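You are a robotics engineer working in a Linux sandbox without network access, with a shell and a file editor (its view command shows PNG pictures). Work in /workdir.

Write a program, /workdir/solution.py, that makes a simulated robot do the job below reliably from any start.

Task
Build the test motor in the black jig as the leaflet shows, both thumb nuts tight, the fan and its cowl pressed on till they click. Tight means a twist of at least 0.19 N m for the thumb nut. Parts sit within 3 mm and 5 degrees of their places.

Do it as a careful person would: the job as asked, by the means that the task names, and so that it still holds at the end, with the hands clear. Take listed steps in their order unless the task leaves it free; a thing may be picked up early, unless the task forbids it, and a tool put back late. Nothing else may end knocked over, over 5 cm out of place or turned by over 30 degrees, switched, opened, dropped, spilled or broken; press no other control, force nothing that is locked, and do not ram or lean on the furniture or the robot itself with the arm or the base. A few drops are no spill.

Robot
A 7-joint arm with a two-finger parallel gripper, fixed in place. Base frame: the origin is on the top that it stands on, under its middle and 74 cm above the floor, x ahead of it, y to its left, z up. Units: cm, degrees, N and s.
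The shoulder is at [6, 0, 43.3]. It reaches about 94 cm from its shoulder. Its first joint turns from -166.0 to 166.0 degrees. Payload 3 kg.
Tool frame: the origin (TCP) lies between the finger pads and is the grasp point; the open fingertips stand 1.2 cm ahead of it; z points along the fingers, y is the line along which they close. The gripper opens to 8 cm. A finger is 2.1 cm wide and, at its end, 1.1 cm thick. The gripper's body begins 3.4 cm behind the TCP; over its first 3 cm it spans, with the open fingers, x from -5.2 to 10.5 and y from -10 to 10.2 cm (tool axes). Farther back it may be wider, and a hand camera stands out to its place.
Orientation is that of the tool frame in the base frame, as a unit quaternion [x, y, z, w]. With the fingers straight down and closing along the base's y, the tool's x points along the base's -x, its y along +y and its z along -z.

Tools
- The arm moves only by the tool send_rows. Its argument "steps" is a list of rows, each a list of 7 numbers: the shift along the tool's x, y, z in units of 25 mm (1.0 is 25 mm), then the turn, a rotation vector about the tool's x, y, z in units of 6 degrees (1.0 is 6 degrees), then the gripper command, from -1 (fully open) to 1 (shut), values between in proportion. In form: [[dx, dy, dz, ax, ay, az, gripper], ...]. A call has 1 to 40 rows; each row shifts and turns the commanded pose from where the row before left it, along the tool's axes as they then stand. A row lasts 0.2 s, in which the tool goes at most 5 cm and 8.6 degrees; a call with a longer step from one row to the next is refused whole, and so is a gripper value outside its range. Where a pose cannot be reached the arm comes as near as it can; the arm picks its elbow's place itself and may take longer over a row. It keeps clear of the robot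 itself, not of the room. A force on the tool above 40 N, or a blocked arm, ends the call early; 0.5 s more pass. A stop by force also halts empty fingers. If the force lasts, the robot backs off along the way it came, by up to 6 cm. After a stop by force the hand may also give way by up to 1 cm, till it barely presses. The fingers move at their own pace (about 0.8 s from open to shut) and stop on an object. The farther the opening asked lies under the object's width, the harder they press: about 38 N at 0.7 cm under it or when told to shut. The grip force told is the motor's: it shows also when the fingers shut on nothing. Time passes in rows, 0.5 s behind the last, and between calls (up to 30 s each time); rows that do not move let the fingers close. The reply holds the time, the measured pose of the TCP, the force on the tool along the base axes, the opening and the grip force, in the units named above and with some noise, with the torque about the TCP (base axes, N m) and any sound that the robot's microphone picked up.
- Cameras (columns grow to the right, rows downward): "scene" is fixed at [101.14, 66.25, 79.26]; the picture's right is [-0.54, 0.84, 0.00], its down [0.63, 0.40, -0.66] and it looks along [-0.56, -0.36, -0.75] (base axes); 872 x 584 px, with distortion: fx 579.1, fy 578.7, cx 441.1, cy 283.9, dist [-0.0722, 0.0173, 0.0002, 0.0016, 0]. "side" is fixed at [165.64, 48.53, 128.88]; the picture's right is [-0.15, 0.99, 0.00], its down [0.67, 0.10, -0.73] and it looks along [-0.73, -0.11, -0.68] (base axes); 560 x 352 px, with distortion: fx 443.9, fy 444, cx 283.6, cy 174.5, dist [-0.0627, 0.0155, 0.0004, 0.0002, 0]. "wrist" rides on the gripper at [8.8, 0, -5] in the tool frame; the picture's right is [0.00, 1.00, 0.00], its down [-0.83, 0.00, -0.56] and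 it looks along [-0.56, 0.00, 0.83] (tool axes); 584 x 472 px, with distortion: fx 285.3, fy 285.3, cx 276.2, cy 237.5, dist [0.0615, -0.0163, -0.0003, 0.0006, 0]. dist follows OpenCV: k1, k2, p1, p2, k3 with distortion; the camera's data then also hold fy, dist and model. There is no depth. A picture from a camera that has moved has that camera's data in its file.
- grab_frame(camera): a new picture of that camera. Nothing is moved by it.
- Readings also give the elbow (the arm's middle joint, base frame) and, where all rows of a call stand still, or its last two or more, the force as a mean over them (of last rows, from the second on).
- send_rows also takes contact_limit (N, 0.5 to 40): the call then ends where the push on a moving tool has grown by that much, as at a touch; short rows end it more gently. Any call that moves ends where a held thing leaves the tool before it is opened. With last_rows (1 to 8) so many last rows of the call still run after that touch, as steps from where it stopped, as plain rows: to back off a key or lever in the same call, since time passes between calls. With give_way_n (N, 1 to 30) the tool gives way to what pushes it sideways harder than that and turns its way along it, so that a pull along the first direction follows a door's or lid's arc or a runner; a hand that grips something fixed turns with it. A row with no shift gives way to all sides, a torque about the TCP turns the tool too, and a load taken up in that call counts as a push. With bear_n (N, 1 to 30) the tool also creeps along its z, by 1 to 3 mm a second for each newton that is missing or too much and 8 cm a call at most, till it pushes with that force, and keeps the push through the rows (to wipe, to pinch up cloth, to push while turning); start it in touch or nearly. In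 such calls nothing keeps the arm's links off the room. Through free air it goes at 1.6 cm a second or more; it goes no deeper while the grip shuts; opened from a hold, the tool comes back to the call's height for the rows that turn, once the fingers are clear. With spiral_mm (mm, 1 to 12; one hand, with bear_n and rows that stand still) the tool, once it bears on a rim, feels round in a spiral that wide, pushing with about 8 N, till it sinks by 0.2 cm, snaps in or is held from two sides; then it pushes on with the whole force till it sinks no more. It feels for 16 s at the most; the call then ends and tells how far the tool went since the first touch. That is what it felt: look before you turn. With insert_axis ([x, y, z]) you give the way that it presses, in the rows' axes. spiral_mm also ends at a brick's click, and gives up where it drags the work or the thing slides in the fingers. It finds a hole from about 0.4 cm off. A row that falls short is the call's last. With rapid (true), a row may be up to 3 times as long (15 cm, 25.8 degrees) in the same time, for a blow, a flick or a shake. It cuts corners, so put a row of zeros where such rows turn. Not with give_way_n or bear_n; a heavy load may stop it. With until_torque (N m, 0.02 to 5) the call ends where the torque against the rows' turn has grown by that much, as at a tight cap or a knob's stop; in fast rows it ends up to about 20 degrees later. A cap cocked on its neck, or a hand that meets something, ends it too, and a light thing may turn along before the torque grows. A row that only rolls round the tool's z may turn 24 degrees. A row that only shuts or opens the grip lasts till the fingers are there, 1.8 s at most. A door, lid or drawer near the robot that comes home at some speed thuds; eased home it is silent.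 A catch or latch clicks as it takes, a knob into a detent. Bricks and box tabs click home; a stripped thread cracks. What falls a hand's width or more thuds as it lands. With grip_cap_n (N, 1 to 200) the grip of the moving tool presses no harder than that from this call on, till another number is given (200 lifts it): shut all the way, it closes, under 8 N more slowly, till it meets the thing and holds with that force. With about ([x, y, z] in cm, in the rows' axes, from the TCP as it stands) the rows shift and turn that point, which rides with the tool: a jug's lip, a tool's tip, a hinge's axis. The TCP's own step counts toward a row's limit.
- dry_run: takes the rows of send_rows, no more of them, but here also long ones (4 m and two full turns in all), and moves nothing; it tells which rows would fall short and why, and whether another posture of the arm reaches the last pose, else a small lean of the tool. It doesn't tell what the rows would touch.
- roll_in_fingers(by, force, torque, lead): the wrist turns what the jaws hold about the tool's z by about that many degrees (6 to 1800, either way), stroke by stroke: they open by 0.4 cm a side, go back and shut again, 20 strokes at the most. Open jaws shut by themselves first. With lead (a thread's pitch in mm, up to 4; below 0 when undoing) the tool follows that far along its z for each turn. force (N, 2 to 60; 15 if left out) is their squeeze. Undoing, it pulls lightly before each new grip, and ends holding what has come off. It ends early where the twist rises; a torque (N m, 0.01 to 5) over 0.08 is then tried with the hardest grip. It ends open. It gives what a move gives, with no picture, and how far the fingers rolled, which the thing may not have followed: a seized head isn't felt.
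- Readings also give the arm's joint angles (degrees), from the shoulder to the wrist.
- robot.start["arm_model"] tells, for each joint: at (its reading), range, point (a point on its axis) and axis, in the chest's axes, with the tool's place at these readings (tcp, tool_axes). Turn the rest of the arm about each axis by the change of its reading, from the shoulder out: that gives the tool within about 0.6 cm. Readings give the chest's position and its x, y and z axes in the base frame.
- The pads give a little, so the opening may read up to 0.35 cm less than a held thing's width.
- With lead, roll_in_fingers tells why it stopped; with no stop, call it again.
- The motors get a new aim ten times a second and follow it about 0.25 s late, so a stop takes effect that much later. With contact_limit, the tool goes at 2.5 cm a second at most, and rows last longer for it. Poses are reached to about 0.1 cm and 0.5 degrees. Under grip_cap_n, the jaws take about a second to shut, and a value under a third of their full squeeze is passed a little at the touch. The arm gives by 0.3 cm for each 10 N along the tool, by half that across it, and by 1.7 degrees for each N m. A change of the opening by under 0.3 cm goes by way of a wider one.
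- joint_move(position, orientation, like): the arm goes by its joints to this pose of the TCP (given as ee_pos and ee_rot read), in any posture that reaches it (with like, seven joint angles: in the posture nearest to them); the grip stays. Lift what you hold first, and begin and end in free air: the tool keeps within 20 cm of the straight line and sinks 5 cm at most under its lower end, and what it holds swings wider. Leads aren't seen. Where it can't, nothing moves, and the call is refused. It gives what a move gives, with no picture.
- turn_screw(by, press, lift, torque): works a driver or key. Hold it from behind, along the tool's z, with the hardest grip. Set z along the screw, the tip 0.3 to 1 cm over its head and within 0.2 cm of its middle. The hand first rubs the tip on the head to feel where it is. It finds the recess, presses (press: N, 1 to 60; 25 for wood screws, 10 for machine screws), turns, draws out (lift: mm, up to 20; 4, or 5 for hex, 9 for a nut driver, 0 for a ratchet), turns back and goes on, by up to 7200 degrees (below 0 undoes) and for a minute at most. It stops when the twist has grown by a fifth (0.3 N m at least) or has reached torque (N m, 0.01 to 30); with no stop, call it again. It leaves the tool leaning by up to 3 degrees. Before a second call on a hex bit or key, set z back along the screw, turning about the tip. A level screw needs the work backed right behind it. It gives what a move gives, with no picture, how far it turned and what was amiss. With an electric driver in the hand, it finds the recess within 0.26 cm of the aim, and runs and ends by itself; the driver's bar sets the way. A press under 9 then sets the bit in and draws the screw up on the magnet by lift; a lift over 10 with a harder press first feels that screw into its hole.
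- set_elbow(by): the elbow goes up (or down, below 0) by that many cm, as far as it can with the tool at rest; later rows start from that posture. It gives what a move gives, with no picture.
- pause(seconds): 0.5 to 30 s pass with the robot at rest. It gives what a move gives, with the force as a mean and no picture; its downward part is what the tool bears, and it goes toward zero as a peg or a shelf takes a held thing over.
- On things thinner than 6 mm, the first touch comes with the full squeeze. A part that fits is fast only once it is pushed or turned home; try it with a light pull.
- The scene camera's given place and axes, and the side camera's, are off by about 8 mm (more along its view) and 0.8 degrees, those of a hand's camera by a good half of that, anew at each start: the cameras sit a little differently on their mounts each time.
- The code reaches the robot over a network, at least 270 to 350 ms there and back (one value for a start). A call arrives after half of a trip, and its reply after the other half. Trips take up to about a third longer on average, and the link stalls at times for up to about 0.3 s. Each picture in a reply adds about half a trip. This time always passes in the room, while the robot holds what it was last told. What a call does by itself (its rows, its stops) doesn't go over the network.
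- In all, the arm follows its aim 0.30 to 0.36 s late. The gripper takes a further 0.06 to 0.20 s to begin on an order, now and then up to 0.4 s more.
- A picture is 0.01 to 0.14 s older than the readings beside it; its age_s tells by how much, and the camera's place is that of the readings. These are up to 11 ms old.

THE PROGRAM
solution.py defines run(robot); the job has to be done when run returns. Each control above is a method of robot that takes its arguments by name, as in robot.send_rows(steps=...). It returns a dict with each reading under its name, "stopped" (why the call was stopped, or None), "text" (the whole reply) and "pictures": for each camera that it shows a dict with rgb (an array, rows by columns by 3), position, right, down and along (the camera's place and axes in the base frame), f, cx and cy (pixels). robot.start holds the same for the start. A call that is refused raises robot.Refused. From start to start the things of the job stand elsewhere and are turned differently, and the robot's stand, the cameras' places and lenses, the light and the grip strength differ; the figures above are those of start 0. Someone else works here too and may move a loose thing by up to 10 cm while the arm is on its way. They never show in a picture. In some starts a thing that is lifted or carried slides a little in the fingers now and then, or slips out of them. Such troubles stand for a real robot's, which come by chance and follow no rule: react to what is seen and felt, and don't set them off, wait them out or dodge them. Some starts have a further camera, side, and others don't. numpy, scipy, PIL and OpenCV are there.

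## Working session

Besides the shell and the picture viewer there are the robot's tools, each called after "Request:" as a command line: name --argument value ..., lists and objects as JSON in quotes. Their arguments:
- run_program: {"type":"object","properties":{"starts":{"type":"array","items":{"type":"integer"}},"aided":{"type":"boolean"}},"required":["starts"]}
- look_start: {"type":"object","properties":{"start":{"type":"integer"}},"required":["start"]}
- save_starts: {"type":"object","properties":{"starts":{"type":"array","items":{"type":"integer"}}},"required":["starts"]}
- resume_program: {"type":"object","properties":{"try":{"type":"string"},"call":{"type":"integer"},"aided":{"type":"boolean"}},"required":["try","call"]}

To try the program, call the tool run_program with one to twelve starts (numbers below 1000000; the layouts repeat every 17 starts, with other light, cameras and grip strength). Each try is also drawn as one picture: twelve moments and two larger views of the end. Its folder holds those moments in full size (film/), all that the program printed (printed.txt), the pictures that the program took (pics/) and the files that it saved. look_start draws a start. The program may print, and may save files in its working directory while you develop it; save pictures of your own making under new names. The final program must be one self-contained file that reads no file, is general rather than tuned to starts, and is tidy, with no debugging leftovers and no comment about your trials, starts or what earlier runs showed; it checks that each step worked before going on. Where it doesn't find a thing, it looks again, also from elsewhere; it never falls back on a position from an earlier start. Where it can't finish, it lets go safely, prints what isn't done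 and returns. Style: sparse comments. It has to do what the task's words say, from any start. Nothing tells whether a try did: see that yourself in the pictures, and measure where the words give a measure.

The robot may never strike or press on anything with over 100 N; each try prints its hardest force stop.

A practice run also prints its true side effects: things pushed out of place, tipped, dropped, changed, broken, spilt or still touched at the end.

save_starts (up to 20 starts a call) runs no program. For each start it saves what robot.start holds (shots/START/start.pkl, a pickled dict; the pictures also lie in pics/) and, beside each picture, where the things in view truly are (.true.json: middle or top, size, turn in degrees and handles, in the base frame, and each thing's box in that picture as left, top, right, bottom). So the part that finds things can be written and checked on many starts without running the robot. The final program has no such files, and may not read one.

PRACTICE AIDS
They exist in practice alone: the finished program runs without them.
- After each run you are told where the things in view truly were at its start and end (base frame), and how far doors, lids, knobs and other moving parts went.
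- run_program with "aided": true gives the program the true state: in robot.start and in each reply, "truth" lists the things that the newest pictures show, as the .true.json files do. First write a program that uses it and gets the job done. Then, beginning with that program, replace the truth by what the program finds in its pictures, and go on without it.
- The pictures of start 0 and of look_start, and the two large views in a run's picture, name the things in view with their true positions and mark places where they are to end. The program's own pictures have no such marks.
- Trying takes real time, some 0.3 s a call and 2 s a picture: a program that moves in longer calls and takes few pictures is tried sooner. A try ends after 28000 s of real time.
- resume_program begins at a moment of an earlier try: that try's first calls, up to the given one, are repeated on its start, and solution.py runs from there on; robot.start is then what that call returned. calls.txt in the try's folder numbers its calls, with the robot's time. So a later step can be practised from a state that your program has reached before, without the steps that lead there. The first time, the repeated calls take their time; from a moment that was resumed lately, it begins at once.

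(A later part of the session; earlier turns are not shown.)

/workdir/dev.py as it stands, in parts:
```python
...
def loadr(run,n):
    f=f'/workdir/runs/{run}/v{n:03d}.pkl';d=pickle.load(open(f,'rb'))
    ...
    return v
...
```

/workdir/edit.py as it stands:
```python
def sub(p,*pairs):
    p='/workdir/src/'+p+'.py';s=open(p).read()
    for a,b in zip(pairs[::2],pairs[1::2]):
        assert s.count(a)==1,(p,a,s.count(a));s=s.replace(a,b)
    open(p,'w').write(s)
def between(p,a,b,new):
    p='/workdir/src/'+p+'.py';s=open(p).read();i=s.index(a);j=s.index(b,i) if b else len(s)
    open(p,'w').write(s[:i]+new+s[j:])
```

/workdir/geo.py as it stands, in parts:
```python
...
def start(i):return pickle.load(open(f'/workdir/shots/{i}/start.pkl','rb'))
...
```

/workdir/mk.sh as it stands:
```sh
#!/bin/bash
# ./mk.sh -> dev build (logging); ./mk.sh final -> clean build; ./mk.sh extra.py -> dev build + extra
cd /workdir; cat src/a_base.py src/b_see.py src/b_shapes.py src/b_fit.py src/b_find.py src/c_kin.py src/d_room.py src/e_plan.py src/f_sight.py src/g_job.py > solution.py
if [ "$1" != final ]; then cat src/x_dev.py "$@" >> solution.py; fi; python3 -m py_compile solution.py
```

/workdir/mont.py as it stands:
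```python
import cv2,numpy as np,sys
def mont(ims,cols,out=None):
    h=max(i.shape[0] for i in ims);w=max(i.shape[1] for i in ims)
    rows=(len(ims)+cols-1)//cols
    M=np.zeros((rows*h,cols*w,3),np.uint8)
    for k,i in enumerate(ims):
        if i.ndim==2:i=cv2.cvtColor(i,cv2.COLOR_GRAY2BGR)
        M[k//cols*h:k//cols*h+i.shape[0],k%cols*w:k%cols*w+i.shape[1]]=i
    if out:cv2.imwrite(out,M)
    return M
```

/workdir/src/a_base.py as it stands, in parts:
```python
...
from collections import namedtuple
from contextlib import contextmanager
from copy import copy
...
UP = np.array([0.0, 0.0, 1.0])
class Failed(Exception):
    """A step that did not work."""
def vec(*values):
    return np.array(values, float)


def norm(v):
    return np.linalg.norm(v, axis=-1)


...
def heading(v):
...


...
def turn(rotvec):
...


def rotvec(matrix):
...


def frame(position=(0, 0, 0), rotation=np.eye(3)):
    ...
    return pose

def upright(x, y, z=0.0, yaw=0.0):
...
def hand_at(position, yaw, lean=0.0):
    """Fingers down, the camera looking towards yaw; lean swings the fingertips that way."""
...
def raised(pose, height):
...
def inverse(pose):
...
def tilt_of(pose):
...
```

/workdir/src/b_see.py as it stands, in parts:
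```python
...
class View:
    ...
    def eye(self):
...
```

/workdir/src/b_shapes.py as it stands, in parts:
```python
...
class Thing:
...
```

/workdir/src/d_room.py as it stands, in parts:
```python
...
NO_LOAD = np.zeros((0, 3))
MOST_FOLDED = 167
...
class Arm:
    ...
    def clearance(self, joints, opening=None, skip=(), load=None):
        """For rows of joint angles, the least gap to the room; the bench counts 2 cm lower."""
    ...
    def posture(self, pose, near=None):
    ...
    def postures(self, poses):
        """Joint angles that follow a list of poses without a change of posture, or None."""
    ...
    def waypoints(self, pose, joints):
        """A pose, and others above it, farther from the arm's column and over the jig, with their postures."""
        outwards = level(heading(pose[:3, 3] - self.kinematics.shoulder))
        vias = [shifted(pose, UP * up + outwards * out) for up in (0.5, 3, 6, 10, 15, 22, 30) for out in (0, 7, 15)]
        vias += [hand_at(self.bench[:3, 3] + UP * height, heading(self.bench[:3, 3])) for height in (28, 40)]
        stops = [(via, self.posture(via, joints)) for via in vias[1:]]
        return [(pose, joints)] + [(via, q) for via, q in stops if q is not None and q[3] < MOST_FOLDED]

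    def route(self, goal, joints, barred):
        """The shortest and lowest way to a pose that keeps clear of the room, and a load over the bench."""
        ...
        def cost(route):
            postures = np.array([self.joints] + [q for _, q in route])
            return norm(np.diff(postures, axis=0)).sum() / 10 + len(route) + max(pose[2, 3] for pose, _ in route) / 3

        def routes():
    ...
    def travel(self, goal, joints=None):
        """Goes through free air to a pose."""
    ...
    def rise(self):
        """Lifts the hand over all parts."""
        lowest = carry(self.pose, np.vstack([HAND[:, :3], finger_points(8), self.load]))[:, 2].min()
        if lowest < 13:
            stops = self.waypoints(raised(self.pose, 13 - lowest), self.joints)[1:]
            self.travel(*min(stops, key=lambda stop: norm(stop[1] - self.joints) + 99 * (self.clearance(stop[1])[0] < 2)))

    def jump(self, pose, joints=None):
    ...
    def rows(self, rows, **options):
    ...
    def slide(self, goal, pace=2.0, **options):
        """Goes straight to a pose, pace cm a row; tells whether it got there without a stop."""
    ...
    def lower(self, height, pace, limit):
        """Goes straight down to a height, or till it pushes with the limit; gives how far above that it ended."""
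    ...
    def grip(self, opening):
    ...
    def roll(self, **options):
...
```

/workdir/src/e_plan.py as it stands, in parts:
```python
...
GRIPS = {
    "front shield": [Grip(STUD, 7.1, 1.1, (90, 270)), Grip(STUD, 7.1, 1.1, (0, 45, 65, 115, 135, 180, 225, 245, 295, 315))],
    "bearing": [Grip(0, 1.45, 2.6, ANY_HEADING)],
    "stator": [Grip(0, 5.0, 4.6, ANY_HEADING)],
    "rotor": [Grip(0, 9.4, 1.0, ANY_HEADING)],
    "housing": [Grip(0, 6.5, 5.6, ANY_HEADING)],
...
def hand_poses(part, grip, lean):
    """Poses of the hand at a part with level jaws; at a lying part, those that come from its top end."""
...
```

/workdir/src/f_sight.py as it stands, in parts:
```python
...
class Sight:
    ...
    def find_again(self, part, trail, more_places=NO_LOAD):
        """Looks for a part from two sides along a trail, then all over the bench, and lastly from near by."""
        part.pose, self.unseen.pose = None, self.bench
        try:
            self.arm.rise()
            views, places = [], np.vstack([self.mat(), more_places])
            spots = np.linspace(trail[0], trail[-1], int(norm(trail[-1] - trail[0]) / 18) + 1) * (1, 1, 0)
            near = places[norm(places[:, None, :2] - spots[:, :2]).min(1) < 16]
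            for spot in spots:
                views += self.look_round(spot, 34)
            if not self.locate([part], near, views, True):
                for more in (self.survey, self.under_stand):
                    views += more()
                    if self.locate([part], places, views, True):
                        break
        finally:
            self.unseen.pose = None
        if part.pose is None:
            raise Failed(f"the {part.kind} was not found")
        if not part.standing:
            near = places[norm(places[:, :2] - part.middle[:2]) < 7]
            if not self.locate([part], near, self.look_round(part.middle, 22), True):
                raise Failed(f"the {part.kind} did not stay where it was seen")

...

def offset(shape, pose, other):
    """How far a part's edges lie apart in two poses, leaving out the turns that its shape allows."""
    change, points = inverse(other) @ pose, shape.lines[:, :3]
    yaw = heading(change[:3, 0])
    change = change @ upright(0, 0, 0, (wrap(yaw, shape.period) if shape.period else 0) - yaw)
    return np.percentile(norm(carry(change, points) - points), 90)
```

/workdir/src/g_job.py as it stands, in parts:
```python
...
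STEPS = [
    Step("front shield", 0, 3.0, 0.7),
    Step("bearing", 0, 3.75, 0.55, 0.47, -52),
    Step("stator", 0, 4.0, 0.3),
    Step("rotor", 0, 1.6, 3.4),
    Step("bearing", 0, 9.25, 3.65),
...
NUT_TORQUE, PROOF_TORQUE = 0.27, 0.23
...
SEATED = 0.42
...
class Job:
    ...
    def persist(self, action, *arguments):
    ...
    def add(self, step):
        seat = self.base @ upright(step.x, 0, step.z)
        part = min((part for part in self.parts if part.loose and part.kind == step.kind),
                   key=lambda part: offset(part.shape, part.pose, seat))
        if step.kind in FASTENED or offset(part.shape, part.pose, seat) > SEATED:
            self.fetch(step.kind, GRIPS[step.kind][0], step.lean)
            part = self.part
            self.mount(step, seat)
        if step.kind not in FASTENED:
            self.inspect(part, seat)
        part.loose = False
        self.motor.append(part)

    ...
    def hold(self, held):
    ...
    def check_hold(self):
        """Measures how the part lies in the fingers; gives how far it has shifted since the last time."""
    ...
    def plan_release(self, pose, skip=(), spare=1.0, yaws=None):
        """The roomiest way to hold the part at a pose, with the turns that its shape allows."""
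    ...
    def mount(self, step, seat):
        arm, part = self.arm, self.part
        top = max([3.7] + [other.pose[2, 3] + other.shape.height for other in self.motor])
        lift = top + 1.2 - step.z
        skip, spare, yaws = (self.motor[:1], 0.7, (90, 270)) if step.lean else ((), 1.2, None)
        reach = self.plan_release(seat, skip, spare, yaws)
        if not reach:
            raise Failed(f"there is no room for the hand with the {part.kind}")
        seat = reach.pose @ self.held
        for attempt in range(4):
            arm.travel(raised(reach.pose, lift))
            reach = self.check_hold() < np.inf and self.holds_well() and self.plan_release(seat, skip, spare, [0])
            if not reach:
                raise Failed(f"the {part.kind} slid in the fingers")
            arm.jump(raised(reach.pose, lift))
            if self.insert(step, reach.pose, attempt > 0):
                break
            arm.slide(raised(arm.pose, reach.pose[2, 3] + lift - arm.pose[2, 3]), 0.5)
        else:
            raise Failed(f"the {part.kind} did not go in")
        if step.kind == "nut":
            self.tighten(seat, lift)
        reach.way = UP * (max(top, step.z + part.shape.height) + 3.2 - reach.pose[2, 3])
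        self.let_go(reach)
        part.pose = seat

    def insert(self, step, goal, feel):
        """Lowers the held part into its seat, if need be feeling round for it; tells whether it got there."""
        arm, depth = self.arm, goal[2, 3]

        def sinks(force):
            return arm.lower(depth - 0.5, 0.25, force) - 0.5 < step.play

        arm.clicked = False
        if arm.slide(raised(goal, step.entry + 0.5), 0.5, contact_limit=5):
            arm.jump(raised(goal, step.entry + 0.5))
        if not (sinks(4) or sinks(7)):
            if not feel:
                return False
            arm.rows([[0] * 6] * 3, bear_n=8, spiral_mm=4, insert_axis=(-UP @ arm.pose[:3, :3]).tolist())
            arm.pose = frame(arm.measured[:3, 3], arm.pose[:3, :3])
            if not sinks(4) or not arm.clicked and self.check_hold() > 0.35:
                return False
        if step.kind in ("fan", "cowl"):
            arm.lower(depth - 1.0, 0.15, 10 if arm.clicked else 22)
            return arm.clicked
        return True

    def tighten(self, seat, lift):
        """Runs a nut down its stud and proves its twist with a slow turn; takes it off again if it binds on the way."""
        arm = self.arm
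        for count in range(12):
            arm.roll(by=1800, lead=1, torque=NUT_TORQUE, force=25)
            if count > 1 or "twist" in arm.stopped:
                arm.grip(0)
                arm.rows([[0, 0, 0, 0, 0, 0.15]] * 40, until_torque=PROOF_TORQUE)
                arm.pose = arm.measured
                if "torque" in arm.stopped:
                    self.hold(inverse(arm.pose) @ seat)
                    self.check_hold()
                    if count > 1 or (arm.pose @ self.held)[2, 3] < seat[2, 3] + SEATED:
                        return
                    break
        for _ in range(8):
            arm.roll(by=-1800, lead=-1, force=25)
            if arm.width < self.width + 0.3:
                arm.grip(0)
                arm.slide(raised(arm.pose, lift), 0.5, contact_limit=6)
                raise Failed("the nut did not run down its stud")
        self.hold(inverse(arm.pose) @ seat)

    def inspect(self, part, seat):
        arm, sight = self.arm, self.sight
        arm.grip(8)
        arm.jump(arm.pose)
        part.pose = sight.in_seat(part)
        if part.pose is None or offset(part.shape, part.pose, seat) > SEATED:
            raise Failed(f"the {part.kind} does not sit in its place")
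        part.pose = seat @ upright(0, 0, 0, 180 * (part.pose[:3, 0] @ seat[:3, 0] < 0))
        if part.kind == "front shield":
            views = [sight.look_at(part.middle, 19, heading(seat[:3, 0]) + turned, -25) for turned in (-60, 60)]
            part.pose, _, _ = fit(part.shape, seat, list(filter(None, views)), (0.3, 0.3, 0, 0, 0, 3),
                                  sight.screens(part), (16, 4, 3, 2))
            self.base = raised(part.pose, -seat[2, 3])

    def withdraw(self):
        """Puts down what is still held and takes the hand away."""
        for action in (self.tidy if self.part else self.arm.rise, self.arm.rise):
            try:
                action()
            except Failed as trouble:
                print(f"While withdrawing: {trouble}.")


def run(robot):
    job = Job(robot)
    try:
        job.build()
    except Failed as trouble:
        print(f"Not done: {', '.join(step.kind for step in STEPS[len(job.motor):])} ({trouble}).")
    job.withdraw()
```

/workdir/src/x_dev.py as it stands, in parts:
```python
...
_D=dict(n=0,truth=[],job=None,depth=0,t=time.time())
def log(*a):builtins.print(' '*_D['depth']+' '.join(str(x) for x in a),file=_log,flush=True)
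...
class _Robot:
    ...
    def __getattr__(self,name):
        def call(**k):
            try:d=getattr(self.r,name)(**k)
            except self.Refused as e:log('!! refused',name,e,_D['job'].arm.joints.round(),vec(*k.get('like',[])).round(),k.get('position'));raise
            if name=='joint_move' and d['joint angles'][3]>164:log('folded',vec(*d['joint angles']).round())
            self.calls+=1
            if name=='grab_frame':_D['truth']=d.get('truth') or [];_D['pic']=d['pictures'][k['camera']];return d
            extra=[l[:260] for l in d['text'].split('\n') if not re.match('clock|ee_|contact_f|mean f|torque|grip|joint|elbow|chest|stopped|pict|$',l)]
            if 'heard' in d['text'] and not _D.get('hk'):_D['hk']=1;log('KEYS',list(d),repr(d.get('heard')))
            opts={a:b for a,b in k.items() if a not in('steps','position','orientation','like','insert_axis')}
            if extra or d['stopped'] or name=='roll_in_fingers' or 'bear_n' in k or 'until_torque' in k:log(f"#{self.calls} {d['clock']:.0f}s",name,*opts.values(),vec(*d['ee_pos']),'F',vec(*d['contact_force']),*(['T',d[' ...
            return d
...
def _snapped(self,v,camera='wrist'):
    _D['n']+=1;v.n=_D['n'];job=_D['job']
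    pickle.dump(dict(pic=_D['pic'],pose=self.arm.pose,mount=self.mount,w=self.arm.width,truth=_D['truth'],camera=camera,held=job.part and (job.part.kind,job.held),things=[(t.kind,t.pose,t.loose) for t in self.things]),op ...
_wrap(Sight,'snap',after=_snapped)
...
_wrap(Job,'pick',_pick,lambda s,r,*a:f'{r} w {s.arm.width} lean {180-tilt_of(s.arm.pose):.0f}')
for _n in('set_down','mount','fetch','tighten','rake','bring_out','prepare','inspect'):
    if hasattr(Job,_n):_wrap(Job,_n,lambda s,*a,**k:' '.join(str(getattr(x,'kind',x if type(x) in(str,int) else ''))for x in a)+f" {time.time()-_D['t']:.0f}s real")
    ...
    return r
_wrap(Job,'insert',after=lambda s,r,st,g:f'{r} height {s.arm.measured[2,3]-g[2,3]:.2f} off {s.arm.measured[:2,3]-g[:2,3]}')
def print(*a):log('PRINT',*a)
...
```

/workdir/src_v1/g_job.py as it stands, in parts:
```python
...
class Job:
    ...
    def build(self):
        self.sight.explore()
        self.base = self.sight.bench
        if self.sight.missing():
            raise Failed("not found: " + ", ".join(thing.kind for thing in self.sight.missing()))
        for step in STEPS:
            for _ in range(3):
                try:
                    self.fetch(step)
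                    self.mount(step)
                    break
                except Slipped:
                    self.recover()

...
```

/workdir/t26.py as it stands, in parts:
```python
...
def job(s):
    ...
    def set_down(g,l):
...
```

```bash
cd /workdir && cat > e3.py <<'EOF'
from edit import *
between('g_job','    def tighten(self, seat, lift):','    def inspect(','''    def tighten(self, seat):
        """Runs a nut down and proves its twist with a slow turn; tells whether it is tight and on its seat."""
        arm = self.arm
        for count in range(12):
            arm.roll(by=1800, lead=1, torque=NUT_TORQUE, force=25)
            if count > 1 or "twist" in arm.stopped:
                arm.grip(0)
                arm.rows([[0, 0, 0, 0, 0, 0.15]] * 40, until_torque=PROOF_TORQUE)
                arm.pose = arm.measured
                if "torque" in arm.stopped:
                    self.hold(inverse(arm.pose) @ seat)
                    self.check_hold()
                    return (arm.pose @ self.held)[2, 3] < seat[2, 3] + SEATED
        return False

    def unscrew(self):
        arm = self.arm
        for _ in range(8):
            arm.roll(by=-1800, lead=-1, force=40)
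            if arm.width < self.width + 0.3:
                break
        arm.grip(0)
        self.hold(self.taken)
        arm.slide(raised(arm.pose, 2.5), 0.5, contact_limit=6)

''')
sub('g_job','''        if step.kind == "nut":
            self.tighten(seat, lift)
''','''        if step.kind == "nut" and not self.tighten(seat):
            self.unscrew()
            raise Failed("the nut did not get tight on its seat")
''')
between('g_job','    def withdraw(self):','def run(','''    def withdraw(self, home):
        """Puts down what is still held and takes the hand away."""
        arm = self.arm
        with suppress(Failed):
            self.persist(lambda: None) if self.part else None
        if self.part:
            with suppress(Failed):
                arm.lower(0, 0.5, 3)
            arm.load = NO_LOAD
            arm.grip(min(self.width + 1.5, 8))
        with suppress(Failed):
            arm.rise()
            arm.travel(home)


''')
sub('g_job','''    job = Job(robot)
    try:''','''    job = Job(robot)
    home = job.arm.pose
    try:''','job.withdraw()','job.withdraw(home)','''        with suppress(Failed):
            self.persist(lambda: None) if self.part else None
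        if self.part:
''','''        for _ in range(3):
            with suppress(Failed):
                if self.part and arm.width > 0.3:
                    self.set_down(GRIPS[self.part.kind][0], 0)
        if self.part:
''','''            arm.rise()
            arm.travel(home)''','''            if arm.bench is not None:
                arm.rise()
                arm.travel(home)''')
sub('a_base','import contextmanager','import contextmanager, suppress')
sub('x_dev',"lambda s,r,st,g:","lambda s,r,st,g,*a:","'tighten','rake'","'tighten','unscrew','rake'","if 'heard' in d['text'] and not _D.get('hk'):_D['hk']=1;log('KEYS',list(d),repr(d.get('heard')))","pass",
"""{rotvec(r[0][:3,:3]@h[:3,:3].T).round(1)} w {s.arm.width} \"""","""{rotvec(r[0][:3,:3]@h[:3,:3].T).round(1)} w {s.arm.width} est yaw {heading((s.arm.pose@r[0])[:3,0]):.0f} tilt {tilt_of(s.arm.pose@r[0]):.0f} \"""",
"            if name=='joint_move' and d['joint angles'][3]>164:log('folded',vec(*d['joint angles']).round())\n","")
EOF
python3 e3.py; ./mk.sh; cat > t33.py <<'EOF'
from t26 import *
for s in map(int,sys.argv[1:]):
    j=job(s);out=[];t0=time.time()
    for p,st in zip(j.parts,STEPS):
        g=GRIPS[p.kind][0];p.pose=j.base@upright(st.x,0,st.z)
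        H=inverse(hand_poses(Thing(p.kind,np.eye(4)),g,st.lean)[0])
        if not p.shape.period:H=H@upright(0,0,0,heading(H[1,:3])-90)
        j.part,j.width=p,g.width;j.hold(H);seat=p.pose
        skip,spare,yaws=(j.motor[:1],.7,(90,270)) if st.lean else ((),1.2,None)
        r=j.plan_release(seat,skip,spare,yaws);out.append(f'{p.kind[:3]} '+('%.2f/%d'%(r.gap,r.joints[0][3]) if r else 'NONE'));p.pose=seat;j.motor.append(p)
    print(s,*out)
EOF
python3 t33.py 0 1 2 3 4 5 6 7 8 9 10 11 12 13 14 15 16
```

```text
0 fro 4.00/149 bea 1.10/124 sta 1.09/141 rot 0.84/142 bea 0.48/142 hou 0.28/142 rea 0.66/142 nut 1.58/135 nut 1.58/152 fan 1.07/143 cow 1.24/143
1 fro 4.00/147 bea 1.10/113 sta 1.09/139 rot 0.84/140 bea 0.48/140 hou 0.28/140 rea 0.66/140 nut 1.58/149 nut 1.58/133 fan 1.07/141 cow 1.24/141
2 fro 4.00/136 bea 1.10/127 sta 1.09/143 rot 0.84/145 bea 0.48/144 hou 0.28/144 rea 0.66/145 nut 1.58/154 nut 1.58/138 fan 1.07/146 cow 1.24/146
3 fro 4.00/136 bea 1.10/123 sta 1.09/143 rot 0.84/145 bea 0.48/144 hou 0.28/144 rea 0.66/145 nut 1.58/138 nut 1.58/154 fan 1.07/146 cow 1.24/146
4 fro 4.00/166 bea 1.10/138 sta 1.09/158 rot 0.84/159 bea 0.48/159 hou 0.28/159 rea 0.66/160 nut 1.58/167 nut 1.58/153 fan 1.07/161 cow 1.24/161
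5 fro 4.00/133 bea 1.10/123 sta 1.09/141 rot 0.84/142 bea 0.48/142 hou 0.28/142 rea 0.66/142 nut 1.58/152 nut 1.58/135 fan 1.07/143 cow 1.24/143
6 fro 4.00/145 bea 1.10/133 sta 1.09/152 rot 0.84/154 bea 0.48/153 hou 0.28/153 rea 0.66/154 nut 1.58/147 nut 1.58/163 fan 1.07/155 cow 1.24/155
7 fro 3.49/136 bea 1.10/127 sta 1.09/143 rot 0.84/145 bea 0.48/144 hou 0.28/144 rea 0.66/145 nut 1.58/154 nut 1.58/138 fan 1.07/146 cow 1.24/146
8 fro 3.99/152 bea 1.10/122 sta 1.09/143 rot 0.84/144 bea 0.48/144 hou 0.28/144 rea 0.66/145 nut 1.58/154 nut 1.58/137 fan 1.07/146 cow 1.24/146
9 fro 4.00/136 bea 1.10/123 sta 1.09/143 rot 0.84/145 bea 0.48/144 hou 0.28/144 rea 0.66/145 nut 1.58/154 nut 1.58/137 fan 1.07/146 cow 1.24/146
10 fro 4.00/130 bea 1.10/115 sta 1.09/138 rot 0.84/140 bea 0.48/139 hou 0.28/139 rea 0.65/140 nut 1.58/132 nut 1.58/149 fan 1.07/141 cow 1.24/141
11 fro 4.00/162 bea 1.10/130 sta 1.09/154 rot 0.84/156 bea 0.48/156 hou 0.28/156 rea 0.66/156 nut 1.58/165 nut 1.58/150 fan 1.07/158 cow 1.24/157
12 fro 4.00/139 bea 1.10/124 sta 1.09/130 rot 0.84/132 bea 0.48/131 hou 0.28/131 rea 0.66/132 nut 1.58/141 nut 1.58/125 fan 1.07/133 cow 1.24/133
13 fro 4.00/150 bea 1.10/123 sta 1.09/141 rot 0.84/142 bea 0.48/142 hou 0.28/142 rea 0.66/142 nut 1.58/152 nut 1.58/135 fan 1.07/143 cow 1.24/143
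14 fro 4.00/139 bea 1.10/98 sta 1.09/131 rot 0.84/132 bea 0.48/132 hou 0.28/131 rea 0.66/132 nut 1.58/141 nut 1.58/125 fan 1.07/133 cow 1.24/133
15 fro 4.00/133 bea 1.10/124 sta 1.09/141 rot 0.84/142 bea 0.48/142 hou 0.28/142 rea 0.66/142 nut 1.58/135 nut 1.58/152 fan 1.07/143 cow 1.24/143
16 fro 4.00/148 bea 1.10/117 sta 1.09/139 rot 0.84/140 bea 0.48/140 hou 0.28/140 rea 0.66/141 nut 1.58/150 nut 1.58/133 fan 1.07/142 cow 1.24/142
```

Request:
run_program --starts '[19,20,24,27,30,33]' --aided true

```text
start 19: the program ran to its end; ended at 1191 s after 402 calls; force stops 0; side effects: none; picture: runs/022_start19/film.png
truly, at the start (base frame, cm): front end shield middle [76.4, -19.5, 4.7], turned -11.0 degrees; ball bearing middle [57.4, -17.3, 0.6], turned 138.0 degrees; wound stator middle [61.6, 5.9, 2.5], turned -162.0 degrees; motor rotor middle [42.6, -13.5, 5.7], turned 51.0 degrees; ball bearing middle [34.4, 2.1, 0.6], turned -163.0 degrees; housing ring middle [84.2, -5.4, 3.1], turned -174.0 degrees; rear end shield middle [13.5, -22.8, 0.8], turned -169.0 degrees; thumb nut middle [56.0, -11.2, 1.5], turned -93.0 degrees; thumb nut middle [29.2, 1.1, 1.5], turned 122.0 degrees; cooling fan middle [23.5, 7.2, 1.0], turned 152.0 degrees; fan cowl middle [32.3, -6.8, 1.5], turned 11.0 degrees
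truly, at the end (base frame, cm): front end shield middle [50.0, -4.0, 7.7], turned -1.0 degrees; ball bearing middle [50.0, -4.0, 4.4], turned -121.0 degrees; wound stator middle [50.0, -4.0, 6.5], turned -153.0 degrees; motor rotor middle [50.0, -4.0, 7.3], turned 71.0 degrees; ball bearing middle [50.0, -4.0, 9.8], turned 177.0 degrees; housing ring middle [50.0, -4.0, 7.1], turned 176.0 degrees; rear end shield middle [50.0, -4.0, 10.7], turned -1.0 degrees; thumb nut middle [45.4, -4.0, 12.7], turned 151.0 degrees; thumb nut middle [54.6, -4.0, 12.7], turned 90.0 degrees; cooling fan middle [50.0, -4.0, 12.6], turned -17.0 degrees; fan cowl middle [50.0, -4.1, 12.8], turned 7.0 degrees

start 20: the program ran to its end; ended at 1157 s after 410 calls; force stops 0; side effects: none; picture: runs/022_start20/film.png
truly, at the start (base frame, cm): front end shield middle [28.5, -2.7, 4.7], turned -79.0 degrees; ball bearing middle [37.5, -10.5, 0.6], turned 140.0 degrees; wound stator middle [41.9, -4.5, 2.5], turned 180.0 degrees; motor rotor middle [59.6, -11.0, 5.7], turned 75.0 degrees; ball bearing middle [59.6, 25.5, 0.6], turned -4.0 degrees; housing ring middle [45.3, 18.2, 3.1], turned -171.0 degrees; rear end shield middle [74.6, 24.5, 0.8], turned -178.0 degrees; thumb nut middle [90.1, 2.6, 1.5], turned -109.0 degrees; thumb nut middle [50.6, -3.5, 1.5], turned 158.0 degrees; cooling fan middle [72.3, 13.7, 1.0], turned 147.0 degrees; fan cowl middle [69.7, 5.5, 1.5], turned 1.0 degrees; leaflet middle [30.5, 34.4, 13.3], turned 3.0 degrees; magnifying glass middle [76.0, 40.0, 0.9], turned -15.0 degrees
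truly, at the end (base frame, cm): front end shield middle [49.9, 4.0, 7.7], turned 0.0 degrees; ball bearing middle [50.0, 4.0, 4.4], turned -70.0 degrees; wound stator middle [49.9, 4.0, 6.5], turned -165.0 degrees; motor rotor middle [50.0, 4.0, 7.3], turned 84.0 degrees; ball bearing middle [49.9, 4.0, 9.8], turned -94.0 degrees; housing ring middle [49.9, 4.1, 7.1], turned 139.0 degrees; rear end shield middle [50.0, 4.0, 10.7], turned 180.0 degrees; thumb nut middle [54.5, 4.0, 12.7], turned 107.0 degrees; thumb nut middle [45.3, 4.1, 12.7], turned 105.0 degrees; cooling fan middle [50.0, 4.0, 12.6], turned 138.0 degrees; fan cowl middle [50.0, 4.0, 12.7], turned -9.0 degrees; leaflet middle [30.5, 34.4, 13.3], turned 3.0 degrees; magnifying glass middle [76.0, 40.0, 0.9], turned -15.0 degrees

start 24: the program ran to its end; ended at 1389 s after 506 calls; force stops 0; side effects: none; picture: runs/022_start24/film.png
truly, at the start (base frame, cm): front end shield middle [78.5, 9.8, 4.7], turned 151.0 degrees; ball bearing middle [85.2, -3.5, 0.6], turned 4.0 degrees; wound stator middle [76.9, -3.8, 2.5], turned -29.0 degrees; motor rotor middle [62.1, -10.1, 5.7], turned 164.0 degrees; ball bearing middle [62.7, -19.6, 0.6], turned -174.0 degrees; housing ring middle [67.0, -26.3, 3.1], turned -94.0 degrees; rear end shield middle [32.3, -5.9, 0.8], turned 19.0 degrees; thumb nut middle [15.3, 3.9, 1.5], turned -5.0 degrees; thumb nut middle [28.0, 8.3, 1.5], turned -68.0 degrees; cooling fan middle [34.1, 5.8, 1.0], turned -84.0 degrees; fan cowl middle [27.9, -24.5, 1.5], turned 19.0 degrees
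truly, at the end (base frame, cm): front end shield middle [50.0, -4.0, 7.7], turned 179.0 degrees; ball bearing middle [50.0, -4.0, 9.8], turned 106.0 degrees; wound stator middle [50.0, -4.0, 6.5], turned -9.0 degrees; motor rotor middle [50.0, -4.0, 7.3], turned 167.0 degrees; ball bearing middle [50.0, -4.0, 4.4], turned 85.0 degrees; housing ring middle [50.0, -4.1, 7.1], turned -74.0 degrees; rear end shield middle [50.0, -4.0, 10.7], turned 179.0 degrees; thumb nut middle [54.6, -4.0, 12.7], turned -177.0 degrees; thumb nut middle [45.4, -4.0, 12.7], turned -121.0 degrees; cooling fan middle [50.0, -4.0, 12.6], turned -104.0 degrees; fan cowl middle [50.0, -4.0, 12.7], turned 49.0 degrees

start 27: the program ran to its end; ended at 1103 s after 370 calls; force stops 0; side effects: none; picture: runs/022_start27/film.png
truly, at the start (base frame, cm): front end shield middle [37.7, -27.9, 4.7], turned 34.0 degrees; ball bearing middle [22.3, -41.8, 0.6], turned -124.0 degrees; wound stator middle [6.0, -28.9, 2.5], turned 61.0 degrees; motor rotor middle [46.0, -50.9, 5.7], turned 2.0 degrees; ball bearing middle [23.6, -24.7, 0.6], turned -167.0 degrees; housing ring middle [18.8, -30.2, 3.1], turned -60.0 degrees; rear end shield middle [37.0, -56.2, 0.8], turned -31.0 degrees; thumb nut middle [50.2, -58.8, 1.5], turned 148.0 degrees; thumb nut middle [45.2, -65.9, 1.5], turned 42.0 degrees; cooling fan middle [64.0, -52.6, 1.0], turned 121.0 degrees; fan cowl middle [61.7, -39.1, 1.5], turned -153.0 degrees
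truly, at the end (base frame, cm): front end shield middle [31.1, -39.6, 7.7], turned 134.0 degrees; ball bearing middle [31.1, -39.6, 4.4], turned -149.0 degrees; wound stator middle [31.1, -39.6, 6.5], turned 77.0 degrees; motor rotor middle [31.1, -39.6, 7.3], turned 17.0 degrees; ball bearing middle [31.1, -39.6, 9.8], turned -108.0 degrees; housing ring middle [31.1, -39.6, 7.1], turned -35.0 degrees; rear end shield middle [31.1, -39.6, 10.7], turned -46.0 degrees; thumb nut middle [34.3, -42.8, 12.7], turned 109.0 degrees; thumb nut middle [27.9, -36.3, 12.7], turned 16.0 degrees; cooling fan middle [31.1, -39.6, 12.6], turned 115.0 degrees; fan cowl middle [31.1, -39.6, 12.7], turned -158.0 degrees

start 30: the program ran to its end; ended at 1059 s after 384 calls; force stops 0; side effects: none; picture: runs/022_start30/film.png
truly, at the start (base frame, cm): front end shield middle [50.5, 24.6, 4.7], turned 24.0 degrees; ball bearing middle [46.8, 44.5, 0.6], turned 26.0 degrees; wound stator middle [59.2, 62.9, 2.5], turned 116.0 degrees; motor rotor middle [46.1, 10.2, 5.7], turned -42.0 degrees; ball bearing middle [54.8, 41.2, 0.6], turned 0.0 degrees; housing ring middle [64.2, 44.5, 3.1], turned 96.0 degrees; rear end shield middle [25.1, 7.8, 0.8], turned 76.0 degrees; thumb nut middle [31.7, -3.8, 1.5], turned -169.0 degrees; thumb nut middle [34.8, 17.3, 1.5], turned 86.0 degrees; cooling fan middle [20.0, 26.5, 1.0], turned -3.0 degrees; fan cowl middle [40.2, 0.3, 1.5], turned -154.0 degrees
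truly, at the end (base frame, cm): front end shield middle [38.2, 32.5, 7.7], turned 44.0 degrees; ball bearing middle [38.2, 32.5, 4.4], turned -110.0 degrees; wound stator middle [38.2, 32.4, 6.5], turned 41.0 degrees; motor rotor middle [38.2, 32.5, 7.3], turned -38.0 degrees; ball bearing middle [38.2, 32.5, 9.8], turned -17.0 degrees; housing ring middle [38.2, 32.4, 7.1], turned 90.0 degrees; rear end shield middle [38.2, 32.5, 10.7], turned 45.0 degrees; thumb nut middle [34.9, 29.3, 12.7], turned -119.0 degrees; thumb nut middle [41.4, 35.7, 12.7], turned 137.0 degrees; cooling fan middle [38.2, 32.5, 12.6], turned -128.0 degrees; fan cowl middle [38.2, 32.5, 12.7], turned -119.0 degrees

start 33: the program ran to its end; ended at 1037 s after 323 calls; force stops 0; side effects: tm fan is still touched; picture: runs/022_start33/film.png
truly, at the start (base frame, cm): front end shield middle [56.4, -56.2, 4.7], turned 146.0 degrees; ball bearing middle [46.6, -57.8, 0.6], turned 82.0 degrees; wound stator middle [36.1, -68.8, 2.5], turned 155.0 degrees; motor rotor middle [13.8, -31.4, 5.7], turned -27.0 degrees; ball bearing middle [47.4, -50.4, 0.6], turned -21.0 degrees; housing ring middle [45.6, -40.4, 3.1], turned 127.0 degrees; rear end shield middle [2.6, -21.8, 0.8], turned 177.0 degrees; thumb nut middle [20.5, -28.9, 1.5], turned 26.0 degrees; thumb nut middle [35.3, -27.6, 1.5], turned 15.0 degrees; cooling fan middle [27.8, -22.1, 1.0], turned 86.0 degrees; fan cowl middle [22.7, -49.0, 1.5], turned 160.0 degrees; magnifying glass middle [-11.3, -45.3, 0.9], turned 120.0 degrees; leaflet middle [15.4, -77.3, 13.3], turned 135.0 degrees
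truly, at the end (base frame, cm): front end shield middle [32.5, -38.2, 7.7], turned 134.0 degrees; ball bearing middle [32.5, -38.2, 4.4], turned 94.0 degrees; wound stator middle [32.5, -38.2, 6.5], turned 121.0 degrees; motor rotor middle [32.5, -38.1, 7.3], turned 8.0 degrees; ball bearing middle [32.5, -38.1, 9.8], turned -17.0 degrees; housing ring middle [32.5, -38.1, 7.1], turned 112.0 degrees; rear end shield middle [32.5, -38.1, 10.7], turned -46.0 degrees; thumb nut middle [35.8, -41.5, 12.7], turned -14.0 degrees; thumb nut middle [29.3, -34.9, 12.7], turned 68.0 degrees; cooling fan middle [27.8, -22.1, 1.0], turned 86.0 degrees; fan cowl middle [22.7, -49.0, 1.5], turned 160.0 degrees
```

```bash
cd /workdir; tail -32 runs/022_start33/log.txt | cut -c1-220; cat > summ.sh <<'EOF'
#!/bin/bash
# one line per start: inserts, troubles
for d in runs/$1_start*; do echo -n "${d#runs/}: "; grep -h "insert\|PRINT\|\[find_again\|\[unscrew\|\[rake\|thud\|crack\|refused j\|END\|Traceback" $d/log.txt | sed 's/ off .*//; s/ *insert True height / /; s/ *insert False height / F/; s/.*refused j.*/R/; s/.*\(thud\|crack\).*/\1/; s/\[find_again\] #/?/; s/PRINT Trying again://; s/ *[0-9]*s real//; s/  */ /g' | tr '\n' ';' | cut -c1-${2:-600}; echo; done
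EOF
chmod +x summ.sh; ./summ.sh 022
```

```text
PRINT Trying again: there is no clear way for the arm.
[set_down] #313  0 1487s real
 in_hand v78 sup 0.61 change(tool) [-0. -0.  0.] [ 0. -0. -0.] w 1.48 est yaw -20 tilt 1 true-est [ 0.19 -0.01 -0.  ] foot [3.0, 5.0] tilt 0 yaw 86.0
 !! set_down Failed there is no clear way for the arm
PRINT Trying again: there is no clear way for the arm.
[set_down] #314  0 1498s real
 in_hand v79 sup 0.61 change(tool) [ 0. -0.  0.] [-0.  0. -0.] w 1.48 est yaw -20 tilt 1 true-est [ 0.19 -0.01 -0.  ] foot [3.0, 5.0] tilt 0 yaw 86.0
 !! set_down Failed there is no clear way for the arm
PRINT Trying again: there is no clear way for the arm.
[set_down] #315  0 1508s real
 in_hand v80 sup 0.59 change(tool) [ 0.  0. -0.] [0. 0. 0.] w 1.48 est yaw -20 tilt 1 true-est [ 0.19 -0.01 -0.  ] foot [3.0, 5.0] tilt 0 yaw 86.0
 !! set_down Failed there is no clear way for the arm
PRINT Trying again: there is no clear way for the arm.
[set_down] #316  0 1521s real
 in_hand v81 sup 0.60 change(tool) [0.01 0.   0.  ] [-0.   0.1  0. ] w 1.48 est yaw -20 tilt 1 true-est [ 0.19 -0.01 -0.  ] foot [3.0, 5.0] tilt 0 yaw 86.0
 !! set_down Failed there is no clear way for the arm
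PRINT Trying again: there is no clear way for the arm.
[set_down] #317  0 1532s real
 in_hand v82 sup 0.61 change(tool) [-0.01  0.    0.  ] [ 0.  -0.2  0. ] w 1.48 est yaw -20 tilt 1 true-est [ 0.19 -0.01 -0.  ] foot [3.0, 5.0] tilt 0 yaw 86.0
 !! set_down Failed there is no clear way for the arm
PRINT Not done: fan, cowl (there is no clear way for the arm).
[set_down] #318  0 1542s real
 in_hand v83 sup 0.60 change(tool) [ 0.01 -0.    0.  ] [-0.   0.2 -0. ] w 1.48 est yaw -20 tilt 1 true-est [ 0.19 -0.01 -0.  ] foot [3.0, 5.0] tilt 0 yaw 86.0
 !! set_down Failed there is no clear way for the arm
[set_down] #319  0 1551s real
 in_hand v84 sup 0.59 change(tool) [-0.01  0.   -0.  ] [-0.  -0.2  0. ] w 1.48 est yaw -20 tilt 1 true-est [ 0.19 -0.01 -0.  ] foot [3.0, 5.0] tilt 0 yaw 86.0
 !! set_down Failed there is no clear way for the arm
[set_down] #320  0 1560s real
 in_hand v85 sup 0.60 change(tool) [ 0.  0. -0.] [-0.  0. -0.] w 1.48 est yaw -20 tilt 1 true-est [ 0.19 -0.01 -0.  ] foot [3.0, 5.0] tilt 0 yaw 86.0
 !! set_down Failed there is no clear way for the arm
#322 1036s send_rows 3 [ 27.61 -21.97   2.25] F [-0.2 -0.4  1.4] w 1.48 stopped in row 9: 
END 323 calls 1581s real
022_start19:  the front shield slid in the fingers.; -0.13; 0.43; -0.17; F3.33; 0.13; -0.05; -0.01; 0.01; 0.66; 0.56; 0.00; 0.16;END 402 calls;

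022_start20:  0.02; 0.21; ?124 stator; -0.09; F3.31; F-0.05; -0.10; 0.03; -0.03; -0.03; 0.62; 0.60; 0.00; -0.02;END 410 calls;

022_start24:  [rake] #37 nut -42; ?89 nut; -0.03; 0.38; 0.04; -0.09; -0.06; 0.06; -0.13; 0.57; the part slipped out of the fingers.;?391 nut; 0.65; F1.16; 0.03; 0.02;END 506 calls;

022_start27:  -0.11; 0.29; 0.05; 0.05; ?169 bearing; 0.02; -0.15; F2.08; 0.01; 0.61; 0.61; 0.06; 0.05;END 370 calls;

022_start30:  -0.05; 0.22; -0.09; -0.05; the rotor does not sit in its place.; -0.06; -0.05; 0.06; F0.44; -0.05; 0.62; 0.56; 0.03; -0.03;END 384 calls;

022_start33:  -0.03; 0.35; -0.04; -0.10; -0.11; -0.21; F0.95; 0.02; 0.42; 0.53; there is no clear way for the arm.; there is no clear way for the arm.; there is no clear way for the arm.; there is no clear way for the arm.; there is no clear way for the arm.; there is no clear way for the arm.;PRINT Not done: fan, cowl (there is no clear way for the arm).;END 323 calls;
```

```bash
cd /workdir && grep -n -B6 -m1 "no clear way" runs/022_start33/log.txt | cut -c1-200; cat >> dev.py <<'EOF'
def jobfrom(run,n):
    import geo
    v=loadr(run,n)
    class R:pass
    r=R();r.start={**geo.start(0),**pickle.load(open('/workdir/armstart.pkl','rb'))}
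    j=Job(r);a=j.arm;a.things[:]=v.things;j.parts=v.things[:11];B=[t for t in v.things if t.kind=='jig'][0].pose
    j.sight.jig=[t for t in v.things if t.kind.startswith('jig')];j.sight.unseen=[t for t in v.things if t.kind=='unseen'][0];j.sight.leaflet=[t for t in v.things if t.kind=='leaflet room'][0]
    j.base=j.sight.bench=a.bench=B;j.sight.mount=v.d['mount'];a.pose=a.measured=v.d['pose'];a.joints=v.d.get('joints',a.posture(a.pose));a.width=v.d['w']
    j.motor=sorted([p for p in j.parts if not p.loose],key=lambda p:p.kind!='front shield')
    if v.d['held']:j.part=[p for p in j.parts if p.pose is None][0];j.taken=v.d['held'][1];j.hold(j.taken);j.width=a.width
    return j,v
EOF
sed -i 's/pose=self.arm.pose,mount=self.mount,w=/pose=self.arm.pose,joints=self.arm.joints,mount=self.mount,w=/' src/x_dev.py
cat > t34.py <<'EOF'
from dev import *
j,v=jobfrom('022_start33',78);a=j.arm
print(a.joints,a.clearance(a.joints),[(t.kind,t.pose[:3,3].round(1)) for t in a.things if t.pose is not None and t.kind in('nut','cowl','unseen','motor','block')])
r=j.plan_release(j.base@upright(0,0,11.6),(),1.2);g=raised(r.pose,3.8);q=a.posture(g);print(q,a.clearance(q))
print([(p[:3,3].round(),round(a.clearance(np.linspace(a.joints,k,20)).min(),2)) for p,k in a.waypoints(a.pose,a.joints)][:8])
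print(len(a.route(g,q,[])))
EOF
python3 t34.py; grep -v "^ *#" runs/022_start19/log.txt | grep -m1 -B4 "slid" | cut -c1-250; grep -m1 -B3 "does not sit" runs/022_start30/log.txt | cut -c1-200
```

```text
130-[fetch] #301 fan  0 1457s real
131- [pick] #301 fan [ 27.83 -22.11   0.  ] yaw 0.0 tilt 0.0 leans 1
132-  recognise v75 fan merit 0.51 moved [0.01 0.07] true-est [-0.04 -0.06  0.  ] foot [0.0, 2.0] tilt 0 yaw 86.0
133-  recognise v76 fan merit 0.33 moved [-0.1  -0.03] true-est [ 0.06 -0.03  0.  ] foot [0.0, 2.0] tilt 0 yaw 86.0
134- pick True w 1.48 lean 0
135-[mount] #312 fan  1473s real
136: !! mount Failed there is no clear way for the arm
[-45.303  33.346  -0.252 161.693  -0.534 -15.034 -25.   ] [1.863] [('nut', array([ 29.4, -34.9,  11.2])), ('nut', array([ 35.9, -41.4,  11.2])), ('cowl', array([ 22.7, -49. ,   0. ])), ('block', array([ 12.3, -39.9,   0. ]))]
[-55.323  15.883   0.199 143.89    2.047  19.723 -52.   ] [1.789]
[(array([ 28., -22.,   5.]), np.float64(1.86)), (array([ 33., -27.,   6.]), np.float64(-3.29)), (array([ 38., -33.,   6.]), np.float64(-3.37)), (array([ 28., -22.,   8.]), np.float64(1.81)), (array([ 33., -27.,   8.]), np.float64(-2.53)), (array([ 38., -33.,   8.]), np.float64(-3.38)), (array([ 33., -27.,  11.]), np.float64(-1.1)), (array([ 38., -33.,  11.]), np.float64(-3.21))]
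  recognise v19 front shield merit 0.34 moved [-0.03  0.07] true-est [ 0.01 -0.02  0.  ] foot [0.0, 9.4] tilt 0 yaw -11.0
 pick True w 1.03 lean 0
[mount] #45 front shield  213s real
 in_hand v20 sup 0.60 change(tool) [-0.07 -0.05  0.85] [ 0.4 -0.9 -1.1] w 1.01 est yaw -179 tilt 1 true-est [0.02 0.01 0.15] foot [4.1, 13.7] tilt 1 yaw 1.0
 !! mount Failed the front shield slid in the fingers
 insert True height -0.05 off [-0.04  0.03]
[inspect] #153 rotor  400s real
 v45 fit sup 0.55 [-0.41  0.15  0.01] tilt 2.3 true-est [ 0.18 -0.04  0.08] foot [1.6, 12.9] tilt 0 yaw -27.0
 !! inspect Failed the rotor does not sit in its placeTraceback (most recent call last):
  File "/workdir/t34.py", line 6, in <module>
    print(len(a.route(g,q,[])))
              ~~~~~~~^^^^^^^^
  File "<string>", line 121, in route
dev.Failed: there is no clear way for the arm
```

```bash
cd /workdir && python3 - <<'EOF'
from edit import *
sub('d_room','''        """A pose, and others above it, farther from the arm's column and over the jig, with their postures."""''','''        """A pose, and others above it, leaning or farther from the arm's column, and over the jig, with their postures."""''',
'''        vias += [hand_at(self.bench''','''        vias += [frame(pose[:3, 3] + UP * up, turn(np.cross(UP, outwards) * 25) @ pose[:3, :3]) for up in (6, 12, 18)]
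        vias += [hand_at(self.bench''','if q is not None and q[3] < MOST_FOLDED]','if q is not None and q[3] < MOST_FOLDED + 5]',
'''            return norm(np.diff(postures, axis=0)).sum() / 10 + len(route) + max(pose[2, 3] for pose, _ in route) / 3
''','''            folded = (postures[1:-1, 3] > MOST_FOLDED).sum()
            return norm(np.diff(postures, axis=0)).sum() / 10 + len(route) + max(pose[2, 3] for pose, _ in route) / 3 + 30 * folded
''','''            self.travel(*min(stops, key=lambda stop: norm(stop[1] - self.joints) + 99 * (self.clearance(stop[1])[0] < 2)))''',
'''            self.travel(*min(stops, key=lambda stop: norm(stop[1] - self.joints)
                             + 99 * (self.clearance(stop[1])[0] < 2 or stop[1][3] > MOST_FOLDED)))''')
sub('f_sight','def offset(shape, pose, other):','def offset(shape, pose, other, depth=np.inf):','''    """How far a part's edges lie apart in two poses, leaving out the turns that its shape allows."""
    change, points = inverse(other) @ pose, shape.lines[:, :3]
''','''    """How far a part's edges, to a depth under its top, lie apart in two poses, but for turns that its shape allows."""
    change, points = inverse(other) @ pose, shape.lines[shape.lines[:, 2] > shape.height - depth, :3]
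''')
sub('g_job','offset(part.shape, part.pose, seat) > SEATED:\n            raise','offset(part.shape, part.pose, seat, 5) > SEATED:\n            raise',
'if step.kind in FASTENED or offset(part.shape, part.pose, seat) > SEATED','if step.kind in FASTENED or offset(part.shape, part.pose, seat, 5) > SEATED')
EOF
python3 t34.py | tail -1; sed -n '/\[mount\].*rotor/,/\[inspect/p' runs/022_start20/log.txt | cut -c1-230; grep -h "send_rows 0.23\|roll_in" runs/022_start{19,20,24}/log.txt | sed 's/roll_in_fingers 1800 1 0.27 25//; s/the twist at the wrist rose to the torque asked for/TWIST/; s/\[[^]]*\] F \[[^]]*\]//' | cut -c1-120 | head -24
```

```text
3
[mount] #165 rotor  427s real
 in_hand v57 sup 0.67 change(tool) [-0.08  0.02  0.08] [-0.1 -0.8  0. ] w 0.93 est yaw -20 tilt 1 true-est [-0.12  0.06  0.08] foot [13.5, 24.9] tilt 0 yaw 85.0
 #171 346s send_rows 4 [50.08  4.09 14.4 ] F [ 0.3  0.1 -2.7] w 0.93 stopped in row 5: 
 #172 347s send_rows 7 [50.11  4.09 14.4 ] F [ 0.3  0.2 -1. ] w 0.93 stopped in row 3: 
 insert False height 3.31 off [0.06 0.08]
 in_hand v58 sup 0.64 change(tool) [ 0.18  0.01 -0.05] [-0.   1.3  0. ] w 0.93 est yaw -20 tilt 1 true-est [-0.15  0.04  0.04] foot [13.6, 25.0] tilt 2 yaw 84.0
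 #179 363s send_rows 4 [49.95  3.9  14.35] F [ 0.4  0.7 -1.7] w 0.93 stopped in row 4: 
 #180 364s send_rows 7 [50.14  3.94 14.37] F [-0.2 -0.9 -2.7] w 0.93 stopped in row 3: 
 #181 375s send_rows 8 4 [50.17  3.81 10.99] F [ 0.4  0.7 -2.7] w 0.93 stopped in row 3: it sank and bears again, or is held from two sides the tool went since the first touch: [0.03, -0.2, -3.4]
 #182 376s send_rows 4 [50.18  3.79 10.99] F [ 0.3 -0.7 -1.7] w 0.93 stopped in row 2: 
 in_hand v59 sup 0.58 change(tool) [ 1.06 -0.02 -0.09] [ 0.   6.5 -0. ] w 0.93 est yaw -20 tilt 6 true-est [ 0.26 -0.05  0.1 ] foot [1.6, 13.0] tilt 1 yaw 84.0
 insert False height -0.05 off [ 0.15 -0.23]
 in_hand v60 sup 0.67 change(tool) [-0.99  0.02  0.08] [-0.1 -6.1  0. ] w 0.93 est yaw -20 tilt 0 true-est [-0.18 -0.04  0.19] foot [13.7, 25.0] tilt 1 yaw 84.0
 #190 398s send_rows 4 [49.94  3.95 10.94] F [-0.1 -0.1 -1.8] w 0.93 stopped in row 18: 
 insert True height -0.10 off [-0.09 -0.08]
[inspect] #192 rotor  528s real
  #288 665s   T [-0.02, 0.02, 0.0] w 3.79  fingers rolled: 1060.0 strokes: 7
  #289 731s   T [-0.01, -0.01, 0.02] w 3.79  fingers rolled: 900.0 strokes: 6
  #290 770s   T [0.01, 0.0, -0.02] w 3.79 TWIST fingers rolled: 227.0 strokes: 4
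  #292 774s send_rows 0.23  T [-0.02, 0.01, -0.08] w 2.36 stopped in row 3: the torque grew by the amount asked
  #332 916s   T [0.02, -0.01, -0.03] w 3.87  fingers rolled: 1040.0 strokes: 7
  #333 983s   T [-0.04, -0.01, 0.01] w 3.78  fingers rolled: 900.0 strokes: 6
  #334 1053s   T [0.03, 0.02, 0.02] w 3.81 TWIST fingers rolled: 636.0 strokes: 7
  #336 1056s send_rows 0.23  T [0.03, 0.0, -0.04] w 2.38 stopped in row 3: the torque grew by the amount asked
  #317 696s   T [-0.02, -0.01, 0.03] w 3.81  fingers rolled: 1030.0 strokes: 7
  #318 760s   T [0.01, 0.0, -0.03] w 3.78  fingers rolled: 900.0 strokes: 6
  #319 800s   T [0.0, -0.03, 0.01] w 3.8 TWIST fingers rolled: 255.0 strokes: 4
  #321 803s send_rows 0.23  T [-0.03, 0.02, -0.14] w 2.38 stopped in row 3: the torque grew by the amount asked
  #362 956s   T [0.01, 0.01, 0.02] w 3.81  fingers rolled: 1030.0 strokes: 7
  #363 1022s   T [-0.01, 0.0, 0.03] w 3.81  fingers rolled: 900.0 strokes: 6
  #364 1075s   T [0.0, 0.0, 0.03] w 3.77 TWIST fingers rolled: 371.0 strokes: 6
  #366 1078s send_rows 0.23  T [0.06, -0.01, -0.13] w 2.36 stopped in row 3: the torque grew by the amount asked
  #347 779s   T [-0.01, -0.01, -0.04] w 3.82  fingers rolled: 1040.0 strokes: 7
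  #348 846s   T [0.01, 0.0, -0.02] w 3.88  fingers rolled: 900.0 strokes: 6
  #349 908s   T [-0.02, -0.02, 0.0] w 3.7  fingers rolled: 720.0 strokes: 6
  #351 913s send_rows 0.23  T [0.01, -0.02, -0.05] w 2.38 stopped in row 11: the torque grew by the amount asked
  #446 1158s   T [0.01, 0.0, -0.03] w 3.89  fingers rolled: 1040.0 strokes: 7
  #447 1224s   T [0.01, -0.02, -0.01] w 3.77  fingers rolled: 900.0 strokes: 6
  #448 1290s   T [-0.02, -0.01, 0.0] w 3.72  fingers rolled: 496.0 strokes: 7
  #450 1292s send_rows 0.23  T [-0.02, 0.0, -0.15] w 2.42 stopped in row 3: the torque grew by the amount asked
```

```bash
cd /workdir && python3 - <<'EOF'
from edit import *
sub('g_job','''            if not sinks(4) or not arm.clicked and self.check_hold() > 0.35:''','''            if not sinks(4) or step.entry < 3.2 and not arm.clicked and self.check_hold() > 0.35:''')
EOF
cat > solution.py <<'EOF'
def run(robot):
    robot.send_rows(steps=[[0,0,0,0,0,0,1]]*2)
    out=[];a=0;hit=0
    for i in range(120):
        step=1.5 if hit else 12
        d=robot.send_rows(steps=[[0,0,0,0,0,step/6/4,1]]*4+[[0,0,0,0,0,0,1]]*4,**({} if hit else dict(until_torque=.08)))
        a+=step
        if d['stopped']:hit=1
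        if hit:out.append(f"{a:.0f}:{-d['torque'][2]:.2f}"+str(d.get('heard','')));hit+=1
        if hit>45 or 'out of reach' in d['text']:break
    print(a,d['gripper_force'],d['joint angles'],' '.join(out))
EOF
grep -n "^ *34[6-9] " runs/022_start24/calls.txt
```

```text
346:346 710.4 s send_rows
347:347 778.8 s roll_in_fingers
348:348 845.7 s roll_in_fingers
349:349 907.7 s roll_in_fingers
```

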